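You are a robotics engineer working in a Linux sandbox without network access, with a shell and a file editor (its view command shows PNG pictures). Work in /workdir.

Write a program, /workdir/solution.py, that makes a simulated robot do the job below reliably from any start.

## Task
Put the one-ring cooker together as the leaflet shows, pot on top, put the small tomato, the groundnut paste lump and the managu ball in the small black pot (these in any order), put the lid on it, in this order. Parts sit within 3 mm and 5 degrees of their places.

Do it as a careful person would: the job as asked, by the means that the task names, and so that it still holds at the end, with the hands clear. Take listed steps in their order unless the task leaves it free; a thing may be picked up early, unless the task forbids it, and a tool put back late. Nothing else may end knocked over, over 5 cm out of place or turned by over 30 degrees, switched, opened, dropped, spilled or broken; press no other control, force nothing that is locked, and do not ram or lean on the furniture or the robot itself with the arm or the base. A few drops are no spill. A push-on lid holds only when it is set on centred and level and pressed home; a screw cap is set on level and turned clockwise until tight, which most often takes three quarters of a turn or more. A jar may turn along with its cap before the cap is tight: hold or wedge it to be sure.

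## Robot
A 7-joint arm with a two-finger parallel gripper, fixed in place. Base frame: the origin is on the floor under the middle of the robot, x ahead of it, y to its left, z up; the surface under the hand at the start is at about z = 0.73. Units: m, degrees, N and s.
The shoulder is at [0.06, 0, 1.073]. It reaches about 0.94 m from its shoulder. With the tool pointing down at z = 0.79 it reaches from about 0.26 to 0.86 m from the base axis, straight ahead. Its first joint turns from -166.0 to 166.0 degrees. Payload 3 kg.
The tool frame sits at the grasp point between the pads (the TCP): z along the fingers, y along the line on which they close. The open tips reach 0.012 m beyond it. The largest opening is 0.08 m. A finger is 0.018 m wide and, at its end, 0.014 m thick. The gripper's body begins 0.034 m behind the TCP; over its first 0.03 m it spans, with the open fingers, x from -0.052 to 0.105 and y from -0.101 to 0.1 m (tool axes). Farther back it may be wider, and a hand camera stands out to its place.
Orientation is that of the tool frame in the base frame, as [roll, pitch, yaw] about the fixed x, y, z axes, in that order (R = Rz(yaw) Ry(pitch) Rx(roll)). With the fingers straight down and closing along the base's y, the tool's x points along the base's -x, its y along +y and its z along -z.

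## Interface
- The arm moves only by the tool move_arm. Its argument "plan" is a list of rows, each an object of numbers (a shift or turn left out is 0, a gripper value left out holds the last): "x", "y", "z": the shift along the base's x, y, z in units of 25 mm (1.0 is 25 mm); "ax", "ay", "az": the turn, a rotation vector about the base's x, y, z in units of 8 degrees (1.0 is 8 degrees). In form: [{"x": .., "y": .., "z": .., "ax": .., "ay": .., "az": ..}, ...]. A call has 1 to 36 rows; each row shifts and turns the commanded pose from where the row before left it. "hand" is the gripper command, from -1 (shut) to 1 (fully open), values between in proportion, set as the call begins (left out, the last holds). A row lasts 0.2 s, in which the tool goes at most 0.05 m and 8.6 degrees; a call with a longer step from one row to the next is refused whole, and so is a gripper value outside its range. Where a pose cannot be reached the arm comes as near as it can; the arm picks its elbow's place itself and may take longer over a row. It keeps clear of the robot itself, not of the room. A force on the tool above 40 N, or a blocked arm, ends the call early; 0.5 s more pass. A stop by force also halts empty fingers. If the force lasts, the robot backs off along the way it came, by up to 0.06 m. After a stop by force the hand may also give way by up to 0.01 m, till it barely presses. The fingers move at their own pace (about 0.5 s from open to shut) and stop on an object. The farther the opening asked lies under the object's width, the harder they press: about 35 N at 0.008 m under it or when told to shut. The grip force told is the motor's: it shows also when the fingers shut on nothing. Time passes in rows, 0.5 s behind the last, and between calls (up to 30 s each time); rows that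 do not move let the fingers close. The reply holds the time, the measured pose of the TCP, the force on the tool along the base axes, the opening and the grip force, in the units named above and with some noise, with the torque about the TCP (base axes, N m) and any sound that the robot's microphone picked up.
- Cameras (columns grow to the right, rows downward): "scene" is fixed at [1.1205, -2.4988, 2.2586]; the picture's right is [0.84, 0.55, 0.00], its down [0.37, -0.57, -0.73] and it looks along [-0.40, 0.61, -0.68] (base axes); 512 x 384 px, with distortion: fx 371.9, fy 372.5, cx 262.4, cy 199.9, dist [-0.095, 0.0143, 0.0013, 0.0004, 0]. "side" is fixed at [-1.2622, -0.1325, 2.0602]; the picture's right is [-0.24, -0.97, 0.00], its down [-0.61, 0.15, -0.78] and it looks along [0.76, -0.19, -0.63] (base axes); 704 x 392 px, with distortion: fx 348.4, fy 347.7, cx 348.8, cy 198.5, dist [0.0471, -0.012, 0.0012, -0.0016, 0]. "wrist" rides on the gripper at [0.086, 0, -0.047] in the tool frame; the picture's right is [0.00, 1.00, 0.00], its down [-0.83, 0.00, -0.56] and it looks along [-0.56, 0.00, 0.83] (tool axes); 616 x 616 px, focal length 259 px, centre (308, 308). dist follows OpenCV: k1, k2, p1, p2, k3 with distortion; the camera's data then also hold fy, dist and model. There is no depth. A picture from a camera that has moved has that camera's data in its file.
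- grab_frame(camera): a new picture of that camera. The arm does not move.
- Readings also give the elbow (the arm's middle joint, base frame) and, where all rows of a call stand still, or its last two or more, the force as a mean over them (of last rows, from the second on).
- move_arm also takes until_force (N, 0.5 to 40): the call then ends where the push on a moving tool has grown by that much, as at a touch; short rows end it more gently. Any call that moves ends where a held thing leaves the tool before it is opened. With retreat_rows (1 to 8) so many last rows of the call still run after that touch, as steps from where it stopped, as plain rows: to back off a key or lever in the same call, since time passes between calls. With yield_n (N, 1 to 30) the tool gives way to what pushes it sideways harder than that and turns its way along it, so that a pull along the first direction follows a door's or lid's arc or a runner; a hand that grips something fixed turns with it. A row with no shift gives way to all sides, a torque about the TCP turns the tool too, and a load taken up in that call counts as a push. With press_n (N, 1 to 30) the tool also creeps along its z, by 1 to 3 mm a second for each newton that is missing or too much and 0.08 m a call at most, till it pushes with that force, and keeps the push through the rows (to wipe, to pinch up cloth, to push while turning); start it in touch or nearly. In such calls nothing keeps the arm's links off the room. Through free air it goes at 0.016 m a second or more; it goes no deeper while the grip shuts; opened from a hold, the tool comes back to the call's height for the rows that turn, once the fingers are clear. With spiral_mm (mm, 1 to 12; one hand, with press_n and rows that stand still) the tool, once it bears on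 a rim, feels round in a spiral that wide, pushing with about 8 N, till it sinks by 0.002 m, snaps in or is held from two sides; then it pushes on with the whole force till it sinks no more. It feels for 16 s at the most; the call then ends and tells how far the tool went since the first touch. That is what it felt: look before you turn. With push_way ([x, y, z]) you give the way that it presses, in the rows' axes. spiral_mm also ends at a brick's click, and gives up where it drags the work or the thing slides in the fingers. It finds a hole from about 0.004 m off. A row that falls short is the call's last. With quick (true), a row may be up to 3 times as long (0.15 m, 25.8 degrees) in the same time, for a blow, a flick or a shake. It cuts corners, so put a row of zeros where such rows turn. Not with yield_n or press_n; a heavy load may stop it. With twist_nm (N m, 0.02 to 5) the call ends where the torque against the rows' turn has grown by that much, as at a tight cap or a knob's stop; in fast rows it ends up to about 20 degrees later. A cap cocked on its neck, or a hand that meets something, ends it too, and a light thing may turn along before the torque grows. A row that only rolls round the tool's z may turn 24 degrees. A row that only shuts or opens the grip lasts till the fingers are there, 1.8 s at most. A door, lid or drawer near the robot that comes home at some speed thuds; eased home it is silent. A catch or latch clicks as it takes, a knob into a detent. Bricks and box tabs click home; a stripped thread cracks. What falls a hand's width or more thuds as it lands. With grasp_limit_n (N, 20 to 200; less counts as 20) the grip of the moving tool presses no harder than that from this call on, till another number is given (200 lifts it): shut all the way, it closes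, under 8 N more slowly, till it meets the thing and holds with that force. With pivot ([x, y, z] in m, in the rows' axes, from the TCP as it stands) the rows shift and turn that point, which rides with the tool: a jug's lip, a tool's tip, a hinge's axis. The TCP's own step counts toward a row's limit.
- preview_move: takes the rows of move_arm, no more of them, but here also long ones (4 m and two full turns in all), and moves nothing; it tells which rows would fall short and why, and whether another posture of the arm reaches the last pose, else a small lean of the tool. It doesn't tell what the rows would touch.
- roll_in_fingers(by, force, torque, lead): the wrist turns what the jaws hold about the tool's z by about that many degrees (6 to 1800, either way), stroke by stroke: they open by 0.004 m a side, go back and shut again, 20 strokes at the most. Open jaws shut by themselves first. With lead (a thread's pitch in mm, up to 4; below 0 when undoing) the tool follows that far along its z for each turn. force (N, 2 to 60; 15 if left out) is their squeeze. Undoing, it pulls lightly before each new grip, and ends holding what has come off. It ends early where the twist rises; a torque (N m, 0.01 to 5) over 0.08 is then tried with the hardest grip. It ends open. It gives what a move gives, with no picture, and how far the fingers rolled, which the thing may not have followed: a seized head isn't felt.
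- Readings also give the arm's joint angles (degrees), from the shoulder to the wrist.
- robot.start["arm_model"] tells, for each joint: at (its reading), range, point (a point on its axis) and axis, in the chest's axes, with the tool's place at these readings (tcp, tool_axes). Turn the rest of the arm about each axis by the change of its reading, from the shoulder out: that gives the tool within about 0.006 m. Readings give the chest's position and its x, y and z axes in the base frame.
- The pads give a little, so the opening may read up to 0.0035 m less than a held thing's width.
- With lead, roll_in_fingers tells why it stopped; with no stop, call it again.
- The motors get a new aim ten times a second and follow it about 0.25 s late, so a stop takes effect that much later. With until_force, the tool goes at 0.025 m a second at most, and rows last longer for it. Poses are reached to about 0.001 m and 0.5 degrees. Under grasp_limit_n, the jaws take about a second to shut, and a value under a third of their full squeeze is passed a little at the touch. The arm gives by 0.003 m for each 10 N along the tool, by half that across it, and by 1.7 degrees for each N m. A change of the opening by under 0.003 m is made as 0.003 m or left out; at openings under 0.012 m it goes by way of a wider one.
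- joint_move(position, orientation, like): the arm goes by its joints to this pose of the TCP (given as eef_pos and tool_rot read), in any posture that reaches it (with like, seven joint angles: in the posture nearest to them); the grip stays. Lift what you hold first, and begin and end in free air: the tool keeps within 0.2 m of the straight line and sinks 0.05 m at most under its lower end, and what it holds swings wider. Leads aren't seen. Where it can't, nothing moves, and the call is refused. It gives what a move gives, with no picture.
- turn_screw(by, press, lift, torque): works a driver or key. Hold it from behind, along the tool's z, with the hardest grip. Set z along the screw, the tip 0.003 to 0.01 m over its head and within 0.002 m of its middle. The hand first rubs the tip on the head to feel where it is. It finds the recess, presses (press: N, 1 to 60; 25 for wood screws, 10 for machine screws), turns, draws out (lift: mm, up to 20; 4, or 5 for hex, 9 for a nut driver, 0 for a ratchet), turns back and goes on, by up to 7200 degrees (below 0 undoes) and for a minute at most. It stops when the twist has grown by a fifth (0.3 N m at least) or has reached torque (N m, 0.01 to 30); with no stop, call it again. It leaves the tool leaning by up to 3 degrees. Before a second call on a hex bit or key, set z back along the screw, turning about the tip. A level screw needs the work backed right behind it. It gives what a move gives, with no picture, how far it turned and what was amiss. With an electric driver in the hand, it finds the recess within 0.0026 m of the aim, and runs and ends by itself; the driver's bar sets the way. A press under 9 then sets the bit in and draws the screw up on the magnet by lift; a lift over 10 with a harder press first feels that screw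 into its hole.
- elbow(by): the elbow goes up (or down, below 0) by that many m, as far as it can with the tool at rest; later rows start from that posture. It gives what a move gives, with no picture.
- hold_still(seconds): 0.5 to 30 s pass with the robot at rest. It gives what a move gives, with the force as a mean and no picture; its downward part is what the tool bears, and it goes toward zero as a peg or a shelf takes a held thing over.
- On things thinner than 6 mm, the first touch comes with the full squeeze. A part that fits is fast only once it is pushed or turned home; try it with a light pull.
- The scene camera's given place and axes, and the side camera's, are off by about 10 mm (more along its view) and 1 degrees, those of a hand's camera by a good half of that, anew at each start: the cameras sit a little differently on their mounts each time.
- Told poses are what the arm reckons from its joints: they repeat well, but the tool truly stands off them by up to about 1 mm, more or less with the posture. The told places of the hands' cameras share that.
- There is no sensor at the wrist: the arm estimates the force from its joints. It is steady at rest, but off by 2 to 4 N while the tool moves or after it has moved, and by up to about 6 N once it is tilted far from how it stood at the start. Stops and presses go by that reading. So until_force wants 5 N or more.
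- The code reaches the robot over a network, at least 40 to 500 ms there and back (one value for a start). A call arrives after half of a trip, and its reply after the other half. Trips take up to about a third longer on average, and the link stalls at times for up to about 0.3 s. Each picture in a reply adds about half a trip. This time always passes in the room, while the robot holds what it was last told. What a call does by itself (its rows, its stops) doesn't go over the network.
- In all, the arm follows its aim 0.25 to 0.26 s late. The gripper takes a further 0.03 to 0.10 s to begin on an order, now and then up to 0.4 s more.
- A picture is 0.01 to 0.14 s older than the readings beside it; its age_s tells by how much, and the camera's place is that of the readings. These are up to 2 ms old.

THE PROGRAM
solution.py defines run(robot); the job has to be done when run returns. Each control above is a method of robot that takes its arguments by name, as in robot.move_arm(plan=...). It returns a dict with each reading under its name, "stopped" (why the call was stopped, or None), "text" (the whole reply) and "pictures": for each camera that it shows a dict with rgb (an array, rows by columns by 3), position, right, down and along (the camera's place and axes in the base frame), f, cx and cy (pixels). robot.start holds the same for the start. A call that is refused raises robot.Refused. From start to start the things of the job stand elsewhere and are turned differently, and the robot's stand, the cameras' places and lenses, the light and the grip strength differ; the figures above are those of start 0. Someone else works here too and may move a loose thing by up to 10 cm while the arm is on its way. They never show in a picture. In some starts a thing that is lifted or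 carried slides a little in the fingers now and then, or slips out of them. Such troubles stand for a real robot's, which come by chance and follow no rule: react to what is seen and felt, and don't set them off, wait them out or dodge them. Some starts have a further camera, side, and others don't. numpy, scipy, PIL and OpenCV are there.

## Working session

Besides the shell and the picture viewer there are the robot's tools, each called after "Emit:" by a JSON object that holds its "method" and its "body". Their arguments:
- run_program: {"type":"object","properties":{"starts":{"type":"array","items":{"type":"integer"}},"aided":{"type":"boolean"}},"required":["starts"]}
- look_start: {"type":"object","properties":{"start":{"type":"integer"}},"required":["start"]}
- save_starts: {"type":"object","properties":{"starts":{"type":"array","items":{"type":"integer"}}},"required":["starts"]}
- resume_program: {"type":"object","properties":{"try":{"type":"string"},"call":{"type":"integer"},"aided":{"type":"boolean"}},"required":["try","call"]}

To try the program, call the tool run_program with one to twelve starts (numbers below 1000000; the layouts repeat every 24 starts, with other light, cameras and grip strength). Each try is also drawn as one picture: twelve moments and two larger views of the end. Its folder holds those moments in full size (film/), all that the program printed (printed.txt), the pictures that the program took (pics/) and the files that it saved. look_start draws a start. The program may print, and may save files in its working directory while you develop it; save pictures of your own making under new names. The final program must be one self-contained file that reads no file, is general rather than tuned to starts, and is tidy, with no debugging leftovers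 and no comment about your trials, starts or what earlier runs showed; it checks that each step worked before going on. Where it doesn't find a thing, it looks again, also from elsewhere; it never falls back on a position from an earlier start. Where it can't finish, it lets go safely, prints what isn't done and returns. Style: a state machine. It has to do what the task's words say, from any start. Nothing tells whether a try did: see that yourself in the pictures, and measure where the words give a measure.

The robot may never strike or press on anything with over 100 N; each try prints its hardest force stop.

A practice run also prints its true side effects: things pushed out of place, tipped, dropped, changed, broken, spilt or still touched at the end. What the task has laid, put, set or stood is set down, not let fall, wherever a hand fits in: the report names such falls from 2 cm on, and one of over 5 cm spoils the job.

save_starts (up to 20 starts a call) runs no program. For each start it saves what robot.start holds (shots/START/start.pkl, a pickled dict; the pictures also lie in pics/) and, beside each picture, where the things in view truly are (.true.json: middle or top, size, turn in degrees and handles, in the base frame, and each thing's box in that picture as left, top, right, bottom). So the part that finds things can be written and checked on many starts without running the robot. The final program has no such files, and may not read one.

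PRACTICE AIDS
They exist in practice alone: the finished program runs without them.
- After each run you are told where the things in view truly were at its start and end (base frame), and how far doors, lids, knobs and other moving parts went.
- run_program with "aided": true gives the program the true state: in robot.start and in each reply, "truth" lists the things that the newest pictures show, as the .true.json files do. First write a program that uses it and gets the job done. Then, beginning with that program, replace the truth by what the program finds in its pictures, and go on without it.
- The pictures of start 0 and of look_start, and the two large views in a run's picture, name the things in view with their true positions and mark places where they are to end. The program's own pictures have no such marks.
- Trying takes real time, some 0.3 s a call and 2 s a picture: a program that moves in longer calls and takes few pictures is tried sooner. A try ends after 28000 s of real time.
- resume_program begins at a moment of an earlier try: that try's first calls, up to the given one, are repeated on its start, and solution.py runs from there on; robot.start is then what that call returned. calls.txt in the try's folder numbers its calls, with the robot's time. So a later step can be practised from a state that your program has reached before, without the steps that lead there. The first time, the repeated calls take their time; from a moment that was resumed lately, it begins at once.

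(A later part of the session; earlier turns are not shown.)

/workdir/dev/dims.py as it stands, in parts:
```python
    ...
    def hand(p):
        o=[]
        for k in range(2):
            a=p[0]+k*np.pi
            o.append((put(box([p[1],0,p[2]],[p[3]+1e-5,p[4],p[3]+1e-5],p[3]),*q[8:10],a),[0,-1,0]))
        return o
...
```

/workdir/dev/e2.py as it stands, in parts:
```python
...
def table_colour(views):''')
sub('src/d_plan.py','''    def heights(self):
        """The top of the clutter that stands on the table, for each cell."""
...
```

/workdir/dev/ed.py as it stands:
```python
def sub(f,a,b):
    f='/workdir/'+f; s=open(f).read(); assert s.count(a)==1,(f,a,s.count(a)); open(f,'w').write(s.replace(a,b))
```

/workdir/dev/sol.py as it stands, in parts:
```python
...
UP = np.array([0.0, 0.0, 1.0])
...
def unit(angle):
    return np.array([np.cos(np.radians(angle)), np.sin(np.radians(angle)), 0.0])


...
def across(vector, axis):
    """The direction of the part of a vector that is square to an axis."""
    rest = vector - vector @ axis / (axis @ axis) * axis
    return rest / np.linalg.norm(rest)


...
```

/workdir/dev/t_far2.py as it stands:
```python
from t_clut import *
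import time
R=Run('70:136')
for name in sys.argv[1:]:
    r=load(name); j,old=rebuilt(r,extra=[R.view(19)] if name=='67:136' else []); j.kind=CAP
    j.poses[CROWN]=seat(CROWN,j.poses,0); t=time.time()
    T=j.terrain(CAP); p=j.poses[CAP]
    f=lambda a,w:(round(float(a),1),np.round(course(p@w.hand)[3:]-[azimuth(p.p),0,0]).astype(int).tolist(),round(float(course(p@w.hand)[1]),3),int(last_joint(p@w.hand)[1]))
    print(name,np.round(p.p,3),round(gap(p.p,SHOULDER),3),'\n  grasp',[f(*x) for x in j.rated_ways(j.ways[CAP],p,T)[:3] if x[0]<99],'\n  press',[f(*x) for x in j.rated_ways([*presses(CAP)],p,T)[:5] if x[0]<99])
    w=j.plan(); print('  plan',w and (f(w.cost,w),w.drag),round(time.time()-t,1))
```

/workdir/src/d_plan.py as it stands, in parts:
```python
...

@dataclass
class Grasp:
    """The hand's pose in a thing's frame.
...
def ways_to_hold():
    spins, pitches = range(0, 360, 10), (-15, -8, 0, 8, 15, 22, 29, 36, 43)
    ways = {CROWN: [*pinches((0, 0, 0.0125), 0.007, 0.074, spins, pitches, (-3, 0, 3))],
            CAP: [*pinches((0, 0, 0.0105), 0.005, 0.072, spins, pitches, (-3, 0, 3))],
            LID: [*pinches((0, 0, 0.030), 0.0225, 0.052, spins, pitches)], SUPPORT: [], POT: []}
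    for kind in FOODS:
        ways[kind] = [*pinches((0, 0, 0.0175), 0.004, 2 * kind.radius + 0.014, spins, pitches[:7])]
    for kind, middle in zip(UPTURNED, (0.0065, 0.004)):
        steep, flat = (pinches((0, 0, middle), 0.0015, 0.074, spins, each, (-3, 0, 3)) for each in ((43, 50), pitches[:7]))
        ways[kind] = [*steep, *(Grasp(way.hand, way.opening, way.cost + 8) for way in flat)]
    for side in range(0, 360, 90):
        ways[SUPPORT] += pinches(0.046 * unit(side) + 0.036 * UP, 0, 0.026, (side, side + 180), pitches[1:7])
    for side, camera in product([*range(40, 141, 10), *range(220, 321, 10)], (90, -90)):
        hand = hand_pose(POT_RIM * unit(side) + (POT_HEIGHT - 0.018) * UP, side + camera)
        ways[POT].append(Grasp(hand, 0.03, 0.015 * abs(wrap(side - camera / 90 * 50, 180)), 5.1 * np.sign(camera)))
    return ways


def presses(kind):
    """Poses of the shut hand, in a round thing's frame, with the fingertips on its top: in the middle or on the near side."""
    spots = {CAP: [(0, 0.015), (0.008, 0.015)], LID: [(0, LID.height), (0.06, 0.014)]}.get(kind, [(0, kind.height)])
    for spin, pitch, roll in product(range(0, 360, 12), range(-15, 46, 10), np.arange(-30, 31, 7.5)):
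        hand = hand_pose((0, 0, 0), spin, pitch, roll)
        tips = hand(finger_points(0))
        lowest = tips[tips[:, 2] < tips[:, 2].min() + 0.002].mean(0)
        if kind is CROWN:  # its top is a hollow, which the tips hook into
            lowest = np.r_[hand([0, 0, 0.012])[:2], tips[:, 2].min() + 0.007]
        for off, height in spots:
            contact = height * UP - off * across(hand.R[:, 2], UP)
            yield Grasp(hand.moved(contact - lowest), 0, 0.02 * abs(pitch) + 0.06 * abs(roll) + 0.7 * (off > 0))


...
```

```bash
cd /workdir/dev; python3 - <<'E'
from ed import sub
sub('src/d_plan.py','''    for spin, pitch, roll in product(range(0, 360, 12), range(-15, 46, 10), np.arange(-30, 31, 7.5)):''','''    for spin, pitch, roll in product(range(0, 360, 12), PITCHES, (0, 8, -8, 15, -15, 22, -22, 26, -26, 29, -29)):''')
sub('src/d_plan.py','''    spins, pitches = range(0, 360, 10), (-15, -8, 0, 8, 15, 22, 29, 36, 43)
''','''    spins, pitches = range(0, 360, 10), PITCHES
''')
sub('src/d_plan.py','''@dataclass
class Grasp:''','''PITCHES = (-15, -8, 0, 8, 15, 22, 29, 36, 43)


@dataclass
class Grasp:''')
E
python3 t_far2.py 67:136 67:141 67:134 27:112 27:117 27:110 | cut -c1-220; cd ..; python3 dev/build.py
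```

```text
67:136 [0.913 0.191 0.73 ] 0.874 
  grasp [] 
  press [(4.4, [95, 0, 29], 0.871, 0), (4.4, [59, -15, 26], 0.872, 0), (4.4, [107, 8, 29], 0.871, 0), (5.9, [83, 0, 29], 0.871, 0), (5.9, [71, -8, 29], 0.871, 0)]
  plan ((5.9, [95, 0, 29], 0.871, 0), array([-0.07794229, -0.045     ,  0.        ])) 2.1
67:141 [0.881 0.239 0.73 ] 0.856 
  grasp [] 
  press [(2.4, [92, 0, 29], 0.861, 0), (2.4, [80, -8, 29], 0.861, 0), (2.4, [92, 0, 26], 0.86, 0), (2.5, [104, 0, 29], 0.861, 0), (2.5, [104, 0, 26], 0.86, 0)]
  plan ((3.6, [92, 0, 29], 0.861, 0), array([-0.03      , -0.05196152,  0.        ])) 2.7
67:134 [0.907 0.198 0.73 ] 0.87 
  grasp [] 
  press [(5.7, [-61, -15, -26], 0.868, 0), (5.9, [-61, -8, -26], 0.868, 0), (6.5, [-97, 0, -29], 0.868, 0), (6.6, [-97, 0, -26], 0.867, 0), (6.9, [167, 36, 0], 0.863, 0)]
  plan ((7.5, [-61, -8, -26], 0.868, 0), array([-0.07794229, -0.045     ,  0.        ])) 2.4
27:112 [0.912 0.19  0.73 ] 0.873 
  grasp [] 
  press [(4.3, [95, 0, 29], 0.871, 0), (5.9, [59, -15, 26], 0.871, 0), (5.9, [107, 8, 29], 0.871, 0), (5.9, [71, -8, 29], 0.871, 0), (5.9, [83, -8, 29], 0.871, 0)]
  plan ((6.0, [95, 0, 29], 0.871, 0), array([-0.07794229, -0.045     ,  0.        ])) 2.5
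27:117 [0.88  0.239 0.73 ] 0.854 
  grasp [] 
  press [(2.3, [92, 0, 29], 0.86, 0), (2.4, [68, -15, 26], 0.86, 0), (2.4, [80, -8, 29], 0.86, 0), (2.4, [92, 0, 26], 0.859, 0), (2.4, [104, 0, 29], 0.86, 0)]
  plan ((3.6, [92, 0, 29], 0.86, 0), array([-0.03      , -0.05196152,  0.        ])) 3.3
27:110 [0.909 0.197 0.73 ] 0.872 
  grasp [] 
  press [(5.8, [-61, -15, -26], 0.87, 0), (5.9, [-61, -8, -29], 0.869, 0), (5.9, [-73, -8, -26], 0.87, 0), (6.0, [-85, 0, -29], 0.869, 0), (6.6, [-97, 0, -29], 0.869, 0)]
  plan ((7.5, [-73, -8, -26], 0.87, 0), array([-0.07794229, -0.045     ,  0.        ])) 2.4/workdir/dev/sol.py:42: RuntimeWarning: invalid value encountered in divide
  return rest / np.linalg.norm(rest)
/workdir/dev/sol.py:547: RuntimeWarning: invalid value encountered in cast
  return np.clip(np.rint((points[..., :2] - self.corner) / self.cell).astype(int), 0, self.size - 1)
```

```bash
cd /workdir/dev; python3 - <<'E'
from ed import sub
sub('src/d_plan.py','''        for off, height in spots:
            contact = height * UP - off * across(hand.R[:, 2], UP)
''','''        pointing = unit(np.degrees(np.arctan2(hand.R[1, 2], hand.R[0, 2])))
        for off, height in spots:
            contact = height * UP - off * pointing
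''')
E
cd ..; python3 dev/build.py
```

```text
(no output)
```

Emit:
{"method": "run_program", "body": {"starts": [157,158,160,165,144,145,146,147,148,149,150,151], "aided": true}}

```text
start 157: the program ran to its end; ended at 620 s after 308 calls; force stops 0; side effects: none; picture: runs/073_start157/film.png
truly, at the start (base frame, m): burner crown middle [0.839, 0.365, 0.74], turned -79.0 degrees; little burner cap middle [0.801, 0.459, 0.737], turned -50.0 degrees; square pan support middle [0.583, 0.425, 0.753], turned -112.0 degrees; small black pot middle [0.505, -0.059, 0.769], turned -13.0 degrees; small tomato middle [0.427, 0.111, 0.757], turned 155.0 degrees; pot top [0.505, -0.059, 0.734], turned -13.0 degrees; groundnut paste lump middle [0.539, 0.224, 0.755], turned 45.0 degrees; managu ball middle [0.483, 0.167, 0.758], turned 45.0 degrees; steel pot lid middle [0.769, -0.092, 0.75], turned 114.0 degrees
truly, at the end (base frame, m): square pan support middle [0.751, 0.179, 0.811], turned -90.0 degrees; small black pot middle [0.752, 0.18, 0.873], turned -90.0 degrees; small tomato middle [0.719, 0.193, 0.856], turned 137.0 degrees; pot top [0.752, 0.18, 0.838], turned -90.0 degrees; groundnut paste lump middle [0.774, 0.207, 0.855], turned 95.0 degrees; managu ball middle [0.76, 0.153, 0.858], turned -36.0 degrees; steel pot lid middle [0.752, 0.181, 0.926], turned 114.0 degrees; prep board middle [0.483, 0.168, 0.734], turned 45.0 degrees; one-ring cooker middle [0.748, 0.18, 0.769], turned -90.0 degrees
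done 8 calls 308 {'APPROACH:burner crown': 3, 'NUDGE:burner crown': 1}

start 158: the program ran to its end; ended at 646 s after 309 calls; force stops 0; side effects: none; picture: runs/073_start158/film.png
truly, at the start (base frame, m): burner crown middle [0.825, 0.064, 0.74], turned 116.0 degrees; little burner cap middle [0.909, 0.198, 0.737], turned 72.0 degrees; square pan support middle [0.634, 0.109, 0.753], turned 81.0 degrees; small black pot middle [0.494, -0.364, 0.769], turned 65.0 degrees; small tomato middle [0.4, -0.055, 0.757], turned 111.0 degrees; pot top [0.494, -0.364, 0.734], turned 65.0 degrees; groundnut paste lump middle [0.56, -0.053, 0.755], turned 1.0 degrees; managu ball middle [0.479, -0.054, 0.758], turned 1.0 degrees; steel pot lid middle [0.796, -0.401, 0.75], turned -88.0 degrees; upper burr middle [0.565, 0.315, 0.74], turned -90.0 degrees; crank grip middle [0.655, 0.29, 0.758], turned -90.0 degrees; lower burr middle [0.565, 0.405, 0.737], turned -90.0 degrees; spacer collar middle [0.655, 0.355, 0.745], turned -90.0 degrees; feed worm middle [0.655, 0.418, 0.747], turned -90.0 degrees; spindle cap middle [0.73, 0.282, 0.74], turned -90.0 degrees; mill thumb nut middle [0.73, 0.347, 0.739], turned -90.0 degrees
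truly, at the end (base frame, m): burner crown middle [0.75, -0.12, 0.802], turned 120.0 degrees; little burner cap middle [0.751, -0.12, 0.813], turned 73.0 degrees; square pan support middle [0.751, -0.12, 0.811], turned 90.0 degrees; small black pot middle [0.751, -0.121, 0.873], turned 90.0 degrees; small tomato middle [0.714, -0.124, 0.856], turned 112.0 degrees; pot top [0.751, -0.121, 0.838], turned 90.0 degrees; groundnut paste lump middle [0.756, -0.09, 0.855], turned 80.0 degrees; managu ball middle [0.765, -0.146, 0.858], turned -19.0 degrees; steel pot lid middle [0.75, -0.121, 0.926], turned -86.0 degrees; prep board middle [0.48, -0.054, 0.734], turned 1.0 degrees; one-ring cooker middle [0.748, -0.12, 0.769], turned -90.0 degrees
done 8 calls 309 {'APPROACH:burner cap': 3, 'NUDGE:burner cap': 1}

start 160: the program ran to its end; ended at 896 s after 427 calls; force stops 0; side effects: none; picture: runs/073_start160/film.png
truly, at the start (base frame, m): burner crown middle [0.847, 0.049, 0.74], turned -25.0 degrees; little burner cap middle [0.912, 0.191, 0.737], turned 77.0 degrees; square pan support middle [0.587, 0.081, 0.753], turned 70.0 degrees; small black pot middle [0.56, -0.441, 0.769], turned -60.0 degrees; small tomato middle [0.602, -0.097, 0.757], turned -10.0 degrees; pot top [0.56, -0.441, 0.734], turned -60.0 degrees; groundnut paste lump middle [0.521, -0.234, 0.755], turned -120.0 degrees; managu ball middle [0.562, -0.165, 0.758], turned -120.0 degrees; steel pot lid middle [0.796, -0.382, 0.75], turned -89.0 degrees; prep board middle [0.562, -0.166, 0.734], turned -120.0 degrees; upper burr middle [0.615, 0.265, 0.74], turned -90.0 degrees
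truly, at the end (base frame, m): burner crown middle [0.8, -0.171, 0.802], turned -30.0 degrees; little burner cap middle [0.8, -0.171, 0.813], turned 78.0 degrees; square pan support middle [0.801, -0.17, 0.811], turned 90.0 degrees; small black pot middle [0.8, -0.17, 0.873], turned 90.0 degrees; small tomato middle [0.804, -0.19, 0.857], turned -118.0 degrees; pot top [0.8, -0.17, 0.838], turned 90.0 degrees; groundnut paste lump middle [0.77, -0.151, 0.855], turned 178.0 degrees; managu ball middle [0.821, -0.144, 0.858], turned -97.0 degrees; steel pot lid middle [0.8, -0.17, 0.926], turned 136.0 degrees; prep board middle [0.562, -0.166, 0.734], turned -120.0 degrees
done 8 calls 427 {'APPROACH:burner cap': 4, 'NUDGE:burner cap': 1, 'CARRY:burner cap': 2, 'RECOVER:burner cap': 1, 'SEARCH:burner cap': 1, 'APPROACH:upturned burner cap': 3, 'SEARCH:upturned burner cap': 1, 'APPROACH:groundnut paste': 2, 'RECOVER:groundnut paste': 1}

start 165: the program ran to its end; ended at 720 s after 404 calls; force stops 0; side effects: none; picture: runs/073_start165/film.png
truly, at the start (base frame, m): burner crown middle [0.747, 0.103, 0.74], turned -81.0 degrees; little burner cap middle [0.882, 0.238, 0.737], turned -147.0 degrees; square pan support middle [0.593, 0.102, 0.753], turned -172.0 degrees; small black pot middle [0.54, -0.41, 0.769], turned 27.0 degrees; small tomato middle [0.559, -0.106, 0.757], turned -49.0 degrees; groundnut paste lump middle [0.409, -0.162, 0.755], turned -159.0 degrees; managu ball middle [0.485, -0.134, 0.758], turned -159.0 degrees; steel pot lid middle [0.785, -0.39, 0.75], turned -88.0 degrees; prep board middle [0.484, -0.134, 0.734], turned -159.0 degrees; one-ring cooker middle [0.748, -0.12, 0.769], turned -90.0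 degrees
truly, at the end (base frame, m): little burner cap middle [0.75, -0.118, 0.813], turned -145.0 degrees; square pan support middle [0.751, -0.12, 0.811], turned 180.0 degrees; small black pot middle [0.751, -0.119, 0.873], turned 90.0 degrees; small tomato middle [0.722, -0.092, 0.856], turned -85.0 degrees; pot top [0.751, -0.119, 0.838], turned 90.0 degrees; groundnut paste lump middle [0.735, -0.146, 0.855], turned -93.0 degrees; managu ball middle [0.778, -0.111, 0.858], turned -148.0 degrees; steel pot lid middle [0.751, -0.119, 0.926], turned -87.0 degrees; prep board middle [0.484, -0.135, 0.734], turned -159.0 degrees; one-ring cooker middle [0.748, -0.12, 0.769], turned -90.0 degrees
done 8 calls 404 {'APPROACH:burner cap': 4, 'NUDGE:burner cap': 1, 'RECOVER:burner cap': 1, 'APPROACH:pan support': 2, 'CARRY:pan support': 2, 'VERIFY:pan support': 2, 'APPROACH:managu ball': 2, 'CARRY:managu ball': 2, 'SEARCH:managu ball': 1, 'APPROACH:groundnut paste': 2}

start 144: the program ran to its end; ended at 659 s after 313 calls; force stops 0; side effects: none; picture: runs/073_start144/film.png
truly, at the start (base frame, m): burner crown middle [0.475, 0.778, 0.74], turned -135.0 degrees; little burner cap middle [0.527, 0.655, 0.737], turned 170.0 degrees; square pan support middle [0.329, 0.622, 0.753], turned -47.0 degrees; small black pot middle [0.599, 0.197, 0.769], turned -44.0 degrees; small tomato middle [0.39, 0.244, 0.757], turned -159.0 degrees; groundnut paste lump middle [0.389, 0.404, 0.755], turned 91.0 degrees; managu ball middle [0.39, 0.323, 0.758], turned 91.0 degrees; steel pot lid middle [0.768, 0.343, 0.75], turned 123.0 degrees; upper burr middle [0.177, 0.693, 0.74], turned -45.0 degrees; crank grip middle [0.258, 0.739, 0.758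], turned -45.0 degrees; lower burr middle [0.113, 0.757, 0.737], turned -45.0 degrees; prep board middle [0.389, 0.324, 0.734], turned 91.0 degrees; spacer collar middle [0.212, 0.785, 0.745], turned -45.0 degrees; feed worm middle [0.168, 0.829, 0.747], turned -45.0 degrees; spindle cap middle [0.317, 0.786, 0.74], turned -45.0 degrees
truly, at the end (base frame, m): burner crown middle [0.616, 0.517, 0.802], turned -150.0 degrees; square pan support middle [0.614, 0.516, 0.811], turned -45.0 degrees; small black pot middle [0.615, 0.517, 0.873], turned -45.0 degrees; small tomato middle [0.598, 0.547, 0.857], turned -40.0 degrees; pot top [0.615, 0.517, 0.838], turned -45.0 degrees; groundnut paste lump middle [0.651, 0.522, 0.855], turned 99.0 degrees; managu ball middle [0.601, 0.491, 0.858], turned 97.0 degrees; steel pot lid middle [0.615, 0.516, 0.926], turned 123.0 degrees; prep board middle [0.389, 0.324, 0.734], turned 91.0 degrees
done 8 calls 313 {'APPROACH:lid': 2}

start 145: the program ran to its end; ended at 677 s after 312 calls; force stops 0; side effects: none; picture: runs/073_start145/film.png
truly, at the start (base frame, m): burner crown middle [0.719, -0.408, 0.74], turned 33.0 degrees; little burner cap middle [0.66, -0.331, 0.737], turned -33.0 degrees; square pan support middle [0.555, -0.189, 0.753], turned 32.0 degrees; small black pot middle [0.164, -0.496, 0.769], turned -82.0 degrees; small tomato middle [0.354, -0.218, 0.757], turned 54.0 degrees; pot top [0.164, -0.496, 0.734], turned -82.0 degrees; groundnut paste lump middle [0.443, -0.35, 0.755], turned -56.0 degrees; managu ball middle [0.398, -0.283, 0.758], turned -56.0 degrees; steel pot lid middle [0.417, -0.687, 0.75], turned -124.0 degrees; prep board middle [0.399,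 -0.284, 0.734], turned -56.0 degrees; upper burr middle [0.728, -0.07, 0.74], turned -135.0 degrees; crank grip middle [0.774, -0.152, 0.758], turned -135.0 degrees; one-ring cooker middle [0.55, -0.507, 0.769], turned -135.0 degrees
truly, at the end (base frame, m): burner crown middle [0.552, -0.51, 0.802], turned 60.0 degrees; little burner cap middle [0.552, -0.51, 0.813], turned -33.0 degrees; square pan support middle [0.553, -0.509, 0.811], turned 45.0 degrees; small black pot middle [0.553, -0.509, 0.873], turned -135.0 degrees; small tomato middle [0.531, -0.485, 0.856], turned 13.0 degrees; pot top [0.553, -0.509, 0.838], turned -135.0 degrees; groundnut paste lump middle [0.586, -0.498, 0.855], turned 24.0 degrees; managu ball middle [0.55, -0.54, 0.858], turned -45.0 degrees; steel pot lid middle [0.553, -0.51, 0.926], turned -124.0 degrees; prep board middle [0.399, -0.284, 0.734], turned -56.0 degrees; one-ring cooker middle [0.55, -0.507, 0.769], turned -135.0 degrees
done 8 calls 312 {}

start 146: the program ran to its end; ended at 564 s after 285 calls; force stops 0; side effects: none; picture: runs/073_start146/film.png
truly, at the start (base frame, m): burner crown middle [0.784, 0.22, 0.74], turned 37.0 degrees; little burner cap middle [0.877, 0.307, 0.737], turned -13.0 degrees; square pan support middle [0.61, 0.265, 0.753], turned 0.0 degrees; small black pot middle [0.589, -0.257, 0.769], turned -176.0 degrees; small tomato middle [0.556, 0.122, 0.757], turned 25.0 degrees; groundnut paste lump middle [0.571, -0.037, 0.755], turned -85.0 degrees; managu ball middle [0.563, 0.043, 0.758], turned -85.0 degrees; steel pot lid middle [0.805, -0.252, 0.75], turned -90.0 degrees; prep board middle [0.563, 0.042, 0.734], turned -85.0 degrees;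 upper burr middle [0.565, 0.415, 0.74], turned -90.0 degrees; crank grip middle [0.655, 0.39, 0.758], turned -90.0 degrees
truly, at the end (base frame, m): burner crown middle [0.75, -0.02, 0.802], turned 60.0 degrees; little burner cap middle [0.751, -0.02, 0.813], turned -58.0 degrees; square pan support middle [0.75, -0.02, 0.811], turned 0.0 degrees; small black pot middle [0.75, -0.02, 0.873], turned -90.0 degrees; small tomato middle [0.761, -0.049, 0.857], turned 135.0 degrees; pot top [0.75, -0.02, 0.838], turned -90.0 degrees; groundnut paste lump middle [0.772, -0.001, 0.855], turned -51.0 degrees; managu ball middle [0.721, -0.01, 0.858], turned -64.0 degrees; steel pot lid middle [0.751, -0.02, 0.926], turned -90.0 degrees; prep board middle [0.563, 0.042, 0.734], turned -85.0 degrees; one-ring cooker middle [0.748, -0.02, 0.769], turned -90.0 degrees
done 8 calls 285 {}

start 147: the program ran to its end; ended at 944 s after 521 calls; force stops 1, the hardest at 40 N; side effects: none; picture: runs/073_start147/film.png
truly, at the start (base frame, m): burner crown middle [0.825, 0.255, 0.74], turned 168.0 degrees; little burner cap middle [0.728, 0.209, 0.737], turned -28.0 degrees; square pan support middle [0.539, 0.245, 0.753], turned 12.0 degrees; small black pot middle [0.536, -0.255, 0.769], turned -173.0 degrees; small tomato middle [0.56, -0.091, 0.757], turned -73.0 degrees; groundnut paste lump middle [0.4, -0.082, 0.755], turned 177.0 degrees; managu ball middle [0.481, -0.086, 0.758], turned 177.0 degrees; steel pot lid middle [0.771, -0.287, 0.75], turned -91.0 degrees; crank grip middle [0.655, 0.39, 0.758], turned -90.0 degrees; upper burr middle [0.565, 0.415, 0.74], turned -90.0 degrees; spindle cap middle [0.73, 0.382, 0.74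], turned -90.0 degrees; spacer collar middle [0.655, 0.455, 0.745], turned -90.0 degrees; prep board middle [0.48, -0.087, 0.734], turned 177.0 degrees; one-ring cooker middle [0.748, -0.02, 0.769], turned -90.0 degrees
truly, at the end (base frame, m): burner crown middle [0.75, -0.02, 0.802], turned 165.0 degrees; little burner cap middle [0.751, -0.02, 0.813], turned -26.0 degrees; square pan support middle [0.75, -0.02, 0.811], turned 0.0 degrees; small black pot middle [0.75, -0.02, 0.873], turned -90.0 degrees; small tomato middle [0.783, -0.024, 0.856], turned -83.0 degrees; groundnut paste lump middle [0.727, -0.001, 0.855], turned 136.0 degrees; managu ball middle [0.739, -0.057, 0.858], turned 120.0 degrees; steel pot lid middle [0.751, -0.02, 0.926], turned -89.0 degrees; prep board middle [0.48, -0.087, 0.734], turned 177.0 degrees; one-ring cooker middle [0.748, -0.02, 0.769], turned -90.0 degrees
done 8 calls 521 {'APPROACH:burner cap': 2, 'SEARCH:burner cap': 1, 'APPROACH:pot': 3, 'CARRY:pot': 3, 'RECOVER:pot': 2, 'SEARCH:pot': 2, 'APPROACH:managu ball': 4, 'RECOVER:managu ball': 3, 'SEARCH:managu ball': 5}

start 148: the program ran to its end; ended at 602 s after 293 calls; force stops 0; side effects: none; picture: runs/073_start148/film.png
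truly, at the start (base frame, m): burner crown middle [0.743, 0.192, 0.74], turned -141.0 degrees; little burner cap middle [0.85, 0.332, 0.737], turned 179.0 degrees; square pan support middle [0.547, 0.286, 0.753], turned -106.0 degrees; small black pot middle [0.536, -0.216, 0.769], turned -89.0 degrees; small tomato middle [0.41, 0.076, 0.757], turned 110.0 degrees; pot top [0.536, -0.216, 0.734], turned -89.0 degrees; groundnut paste lump middle [0.57, 0.074, 0.755], turned 0.0 degrees; managu ball middle [0.489, 0.075, 0.758], turned 0.0 degrees; steel pot lid middle [0.777, -0.199, 0.75], turned -93.0 degrees; prep board middle [0.49, 0.075, 0.734], turned 0.0 degrees; one-ring cooker middle [0.748, 0.03, 0.769], turned -90.0 degrees
truly, at the end (base frame, m): burner crown middle [0.75, 0.031, 0.802], turned -134.0 degrees; little burner cap middle [0.75, 0.03, 0.813], turned 134.0 degrees; square pan support middle [0.749, 0.03, 0.811], turned -90.0 degrees; small black pot middle [0.75, 0.03, 0.873], turned -90.0 degrees; small tomato middle [0.715, 0.026, 0.856], turned 110.0 degrees; pot top [0.75, 0.03, 0.838], turned -90.0 degrees; groundnut paste lump middle [0.77, 0.053, 0.855], turned 49.0 degrees; managu ball middle [0.755, -0.008, 0.858], turned -55.0 degrees; steel pot lid middle [0.749, 0.029, 0.926], turned -93.0 degrees; prep board middle [0.491, 0.075, 0.734], turned 0.0 degrees; one-ring cooker middle [0.748, 0.03, 0.769], turned -90.0 degrees
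done 8 calls 293 {}

start 149: the program ran to its end; ended at 546 s after 274 calls; force stops 0; side effects: none; picture: runs/073_start149/film.png
truly, at the start (base frame, m): burner crown middle [0.681, 0.159, 0.74], turned -111.0 degrees; little burner cap middle [0.866, 0.328, 0.737], turned 13.0 degrees; square pan support middle [0.537, 0.166, 0.753], turned 0.0 degrees; small black pot middle [0.633, -0.277, 0.769], turned 69.0 degrees; small tomato middle [0.413, -0.047, 0.757], turned 99.0 degrees; groundnut paste lump middle [0.57, -0.079, 0.755], turned -11.0 degrees; managu ball middle [0.491, -0.063, 0.758], turned -11.0 degrees; steel pot lid middle [0.848, -0.296, 0.75], turned -88.0 degrees; prep board middle [0.492, -0.063, 0.734], turned -11.0 degrees; one-ring cooker middle [0.798, -0.02, 0.769], turned -90.0 degrees
truly, at the end (base frame, m): burner crown middle [0.8, -0.019, 0.802], turned -15.0 degrees; little burner cap middle [0.8, -0.019, 0.813], turned -47.0 degrees; square pan support middle [0.801, -0.019, 0.811], turned 0.0 degrees; small black pot middle [0.801, -0.019, 0.873], turned 90.0 degrees; small tomato middle [0.829, 0.0, 0.856], turned 138.0 degrees; pot top [0.801, -0.019, 0.838], turned 90.0 degrees; groundnut paste lump middle [0.808, -0.053, 0.855], turned -91.0 degrees; managu ball middle [0.772, -0.01, 0.858], turned 18.0 degrees; steel pot lid middle [0.801, -0.019, 0.926], turned -88.0 degrees; prep board middle [0.492, -0.063, 0.734], turned -11.0 degrees
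done 8 calls 274 {}

start 150: the program ran to its end; ended at 750 s after 375 calls; force stops 0; side effects: none; picture: runs/073_start150/film.png
truly, at the start (base frame, m): burner crown middle [0.819, 0.282, 0.74], turned 24.0 degrees; little burner cap middle [0.769, 0.394, 0.737], turned -77.0 degrees; square pan support middle [0.46, 0.319, 0.753], turned 60.0 degrees; small black pot middle [0.516, -0.2, 0.769], turned 133.0 degrees; small tomato middle [0.434, 0.122, 0.757], turned 70.0 degrees; pot top [0.516, -0.2, 0.734], turned 133.0 degrees; groundnut paste lump middle [0.555, 0.018, 0.755], turned -40.0 degrees; managu ball middle [0.494, 0.071, 0.758], turned -40.0 degrees; steel pot lid middle [0.757, -0.181, 0.75], turned 84.0 degrees; prep board middle [0.495, 0.07, 0.734], turned -40.0 degrees
truly, at the end (base frame, m): burner crown middle [0.75, 0.08, 0.802], turned 31.0 degrees; little burner cap middle [0.75, 0.08, 0.813], turned -77.0 degrees; square pan support middle [0.75, 0.08, 0.811], turned 90.0 degrees; small black pot middle [0.75, 0.079, 0.873], turned 90.0 degrees; small tomato middle [0.726, 0.06, 0.857], turned 109.0 degrees; pot top [0.75, 0.079, 0.838], turned 90.0 degrees; groundnut paste lump middle [0.757, 0.11, 0.855], turned 44.0 degrees; managu ball middle [0.782, 0.059, 0.858], turned -65.0 degrees; steel pot lid middle [0.75, 0.079, 0.926], turned 83.0 degrees; prep board middle [0.495, 0.07, 0.734], turned -40.0 degrees; one-ring cooker middle [0.748, 0.08, 0.769], turned -90.0 degrees
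done 8 calls 375 {'CARRY:burner cap': 3, 'RECOVER:burner cap': 2, 'APPROACH:managu ball': 2, 'RECOVER:managu ball': 1}

start 151: the program ran to its end; ended at 828 s after 470 calls; force stops 0; side effects: mg paste broken; picture: runs/073_start151/film.png
truly, at the start (base frame, m): burner crown middle [0.826, 0.159, 0.74], turned -28.0 degrees; little burner cap middle [0.815, 0.338, 0.737], turned 144.0 degrees; square pan support middle [0.565, 0.234, 0.753], turned -117.0 degrees; small black pot middle [0.492, -0.28, 0.769], turned -98.0 degrees; small tomato middle [0.577, 0.07, 0.757], turned 20.0 degrees; pot top [0.492, -0.28, 0.734], turned -98.0 degrees; groundnut paste lump middle [0.576, -0.09, 0.755], turned -90.0 degrees; managu ball middle [0.577, -0.009, 0.758], turned -90.0 degrees; steel pot lid middle [0.786, -0.295, 0.75], turned -77.0 degrees; prep board middle [0.577, -0.01, 0.734], turned -90.0 degrees
truly, at the end (base frame, m): square pan support middle [0.751, -0.02, 0.811], turned -90.0 degrees; small black pot middle [0.751, -0.02, 0.873], turned -90.0 degrees; small tomato middle [0.762, 0.012, 0.856], turned 104.0 degrees; pot top [0.751, -0.02, 0.838], turned -90.0 degrees; managu ball middle [0.711, -0.001, 0.858], turned -112.0 degrees; steel pot lid middle [0.751, -0.02, 0.926], turned -78.0 degrees; prep board middle [0.577, -0.01, 0.734], turned -90.0 degrees; one-ring cooker middle [0.748, -0.02, 0.769], turned -90.0 degrees
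done 8 calls 470 {'CARRY:burner crown': 2, 'RECOVER:burner crown': 1, 'APPROACH:managu ball': 5, 'RECOVER:managu ball': 4, 'APPROACH:lid': 2, 'CARRY:lid': 2, 'RECOVER:lid': 1, 'SEARCH:lid': 1}
```

```bash
cd /workdir; ls; wc -l src/*.py; ls runs | tail -20
```

```text
dev
mont.py
pics
runs
shots
show.py
solution.py
src
src_v4
src_v5
src_v6
src_v7
src_v8
start0
v
  128 src/a_geometry.py
  141 src/b_models.py
  348 src/c_vision.py
  347 src/d_plan.py
   97 src/e_arm.py
  586 src/f_job.py
 1647 total
067_start141
067_start142
067_start143
068_start136
069_start137
070_start136
071_start137
072_start137
073_start144
073_start145
073_start146
073_start147
073_start148
073_start149
073_start150
073_start151
073_start157
073_start158
073_start160
073_start165
```

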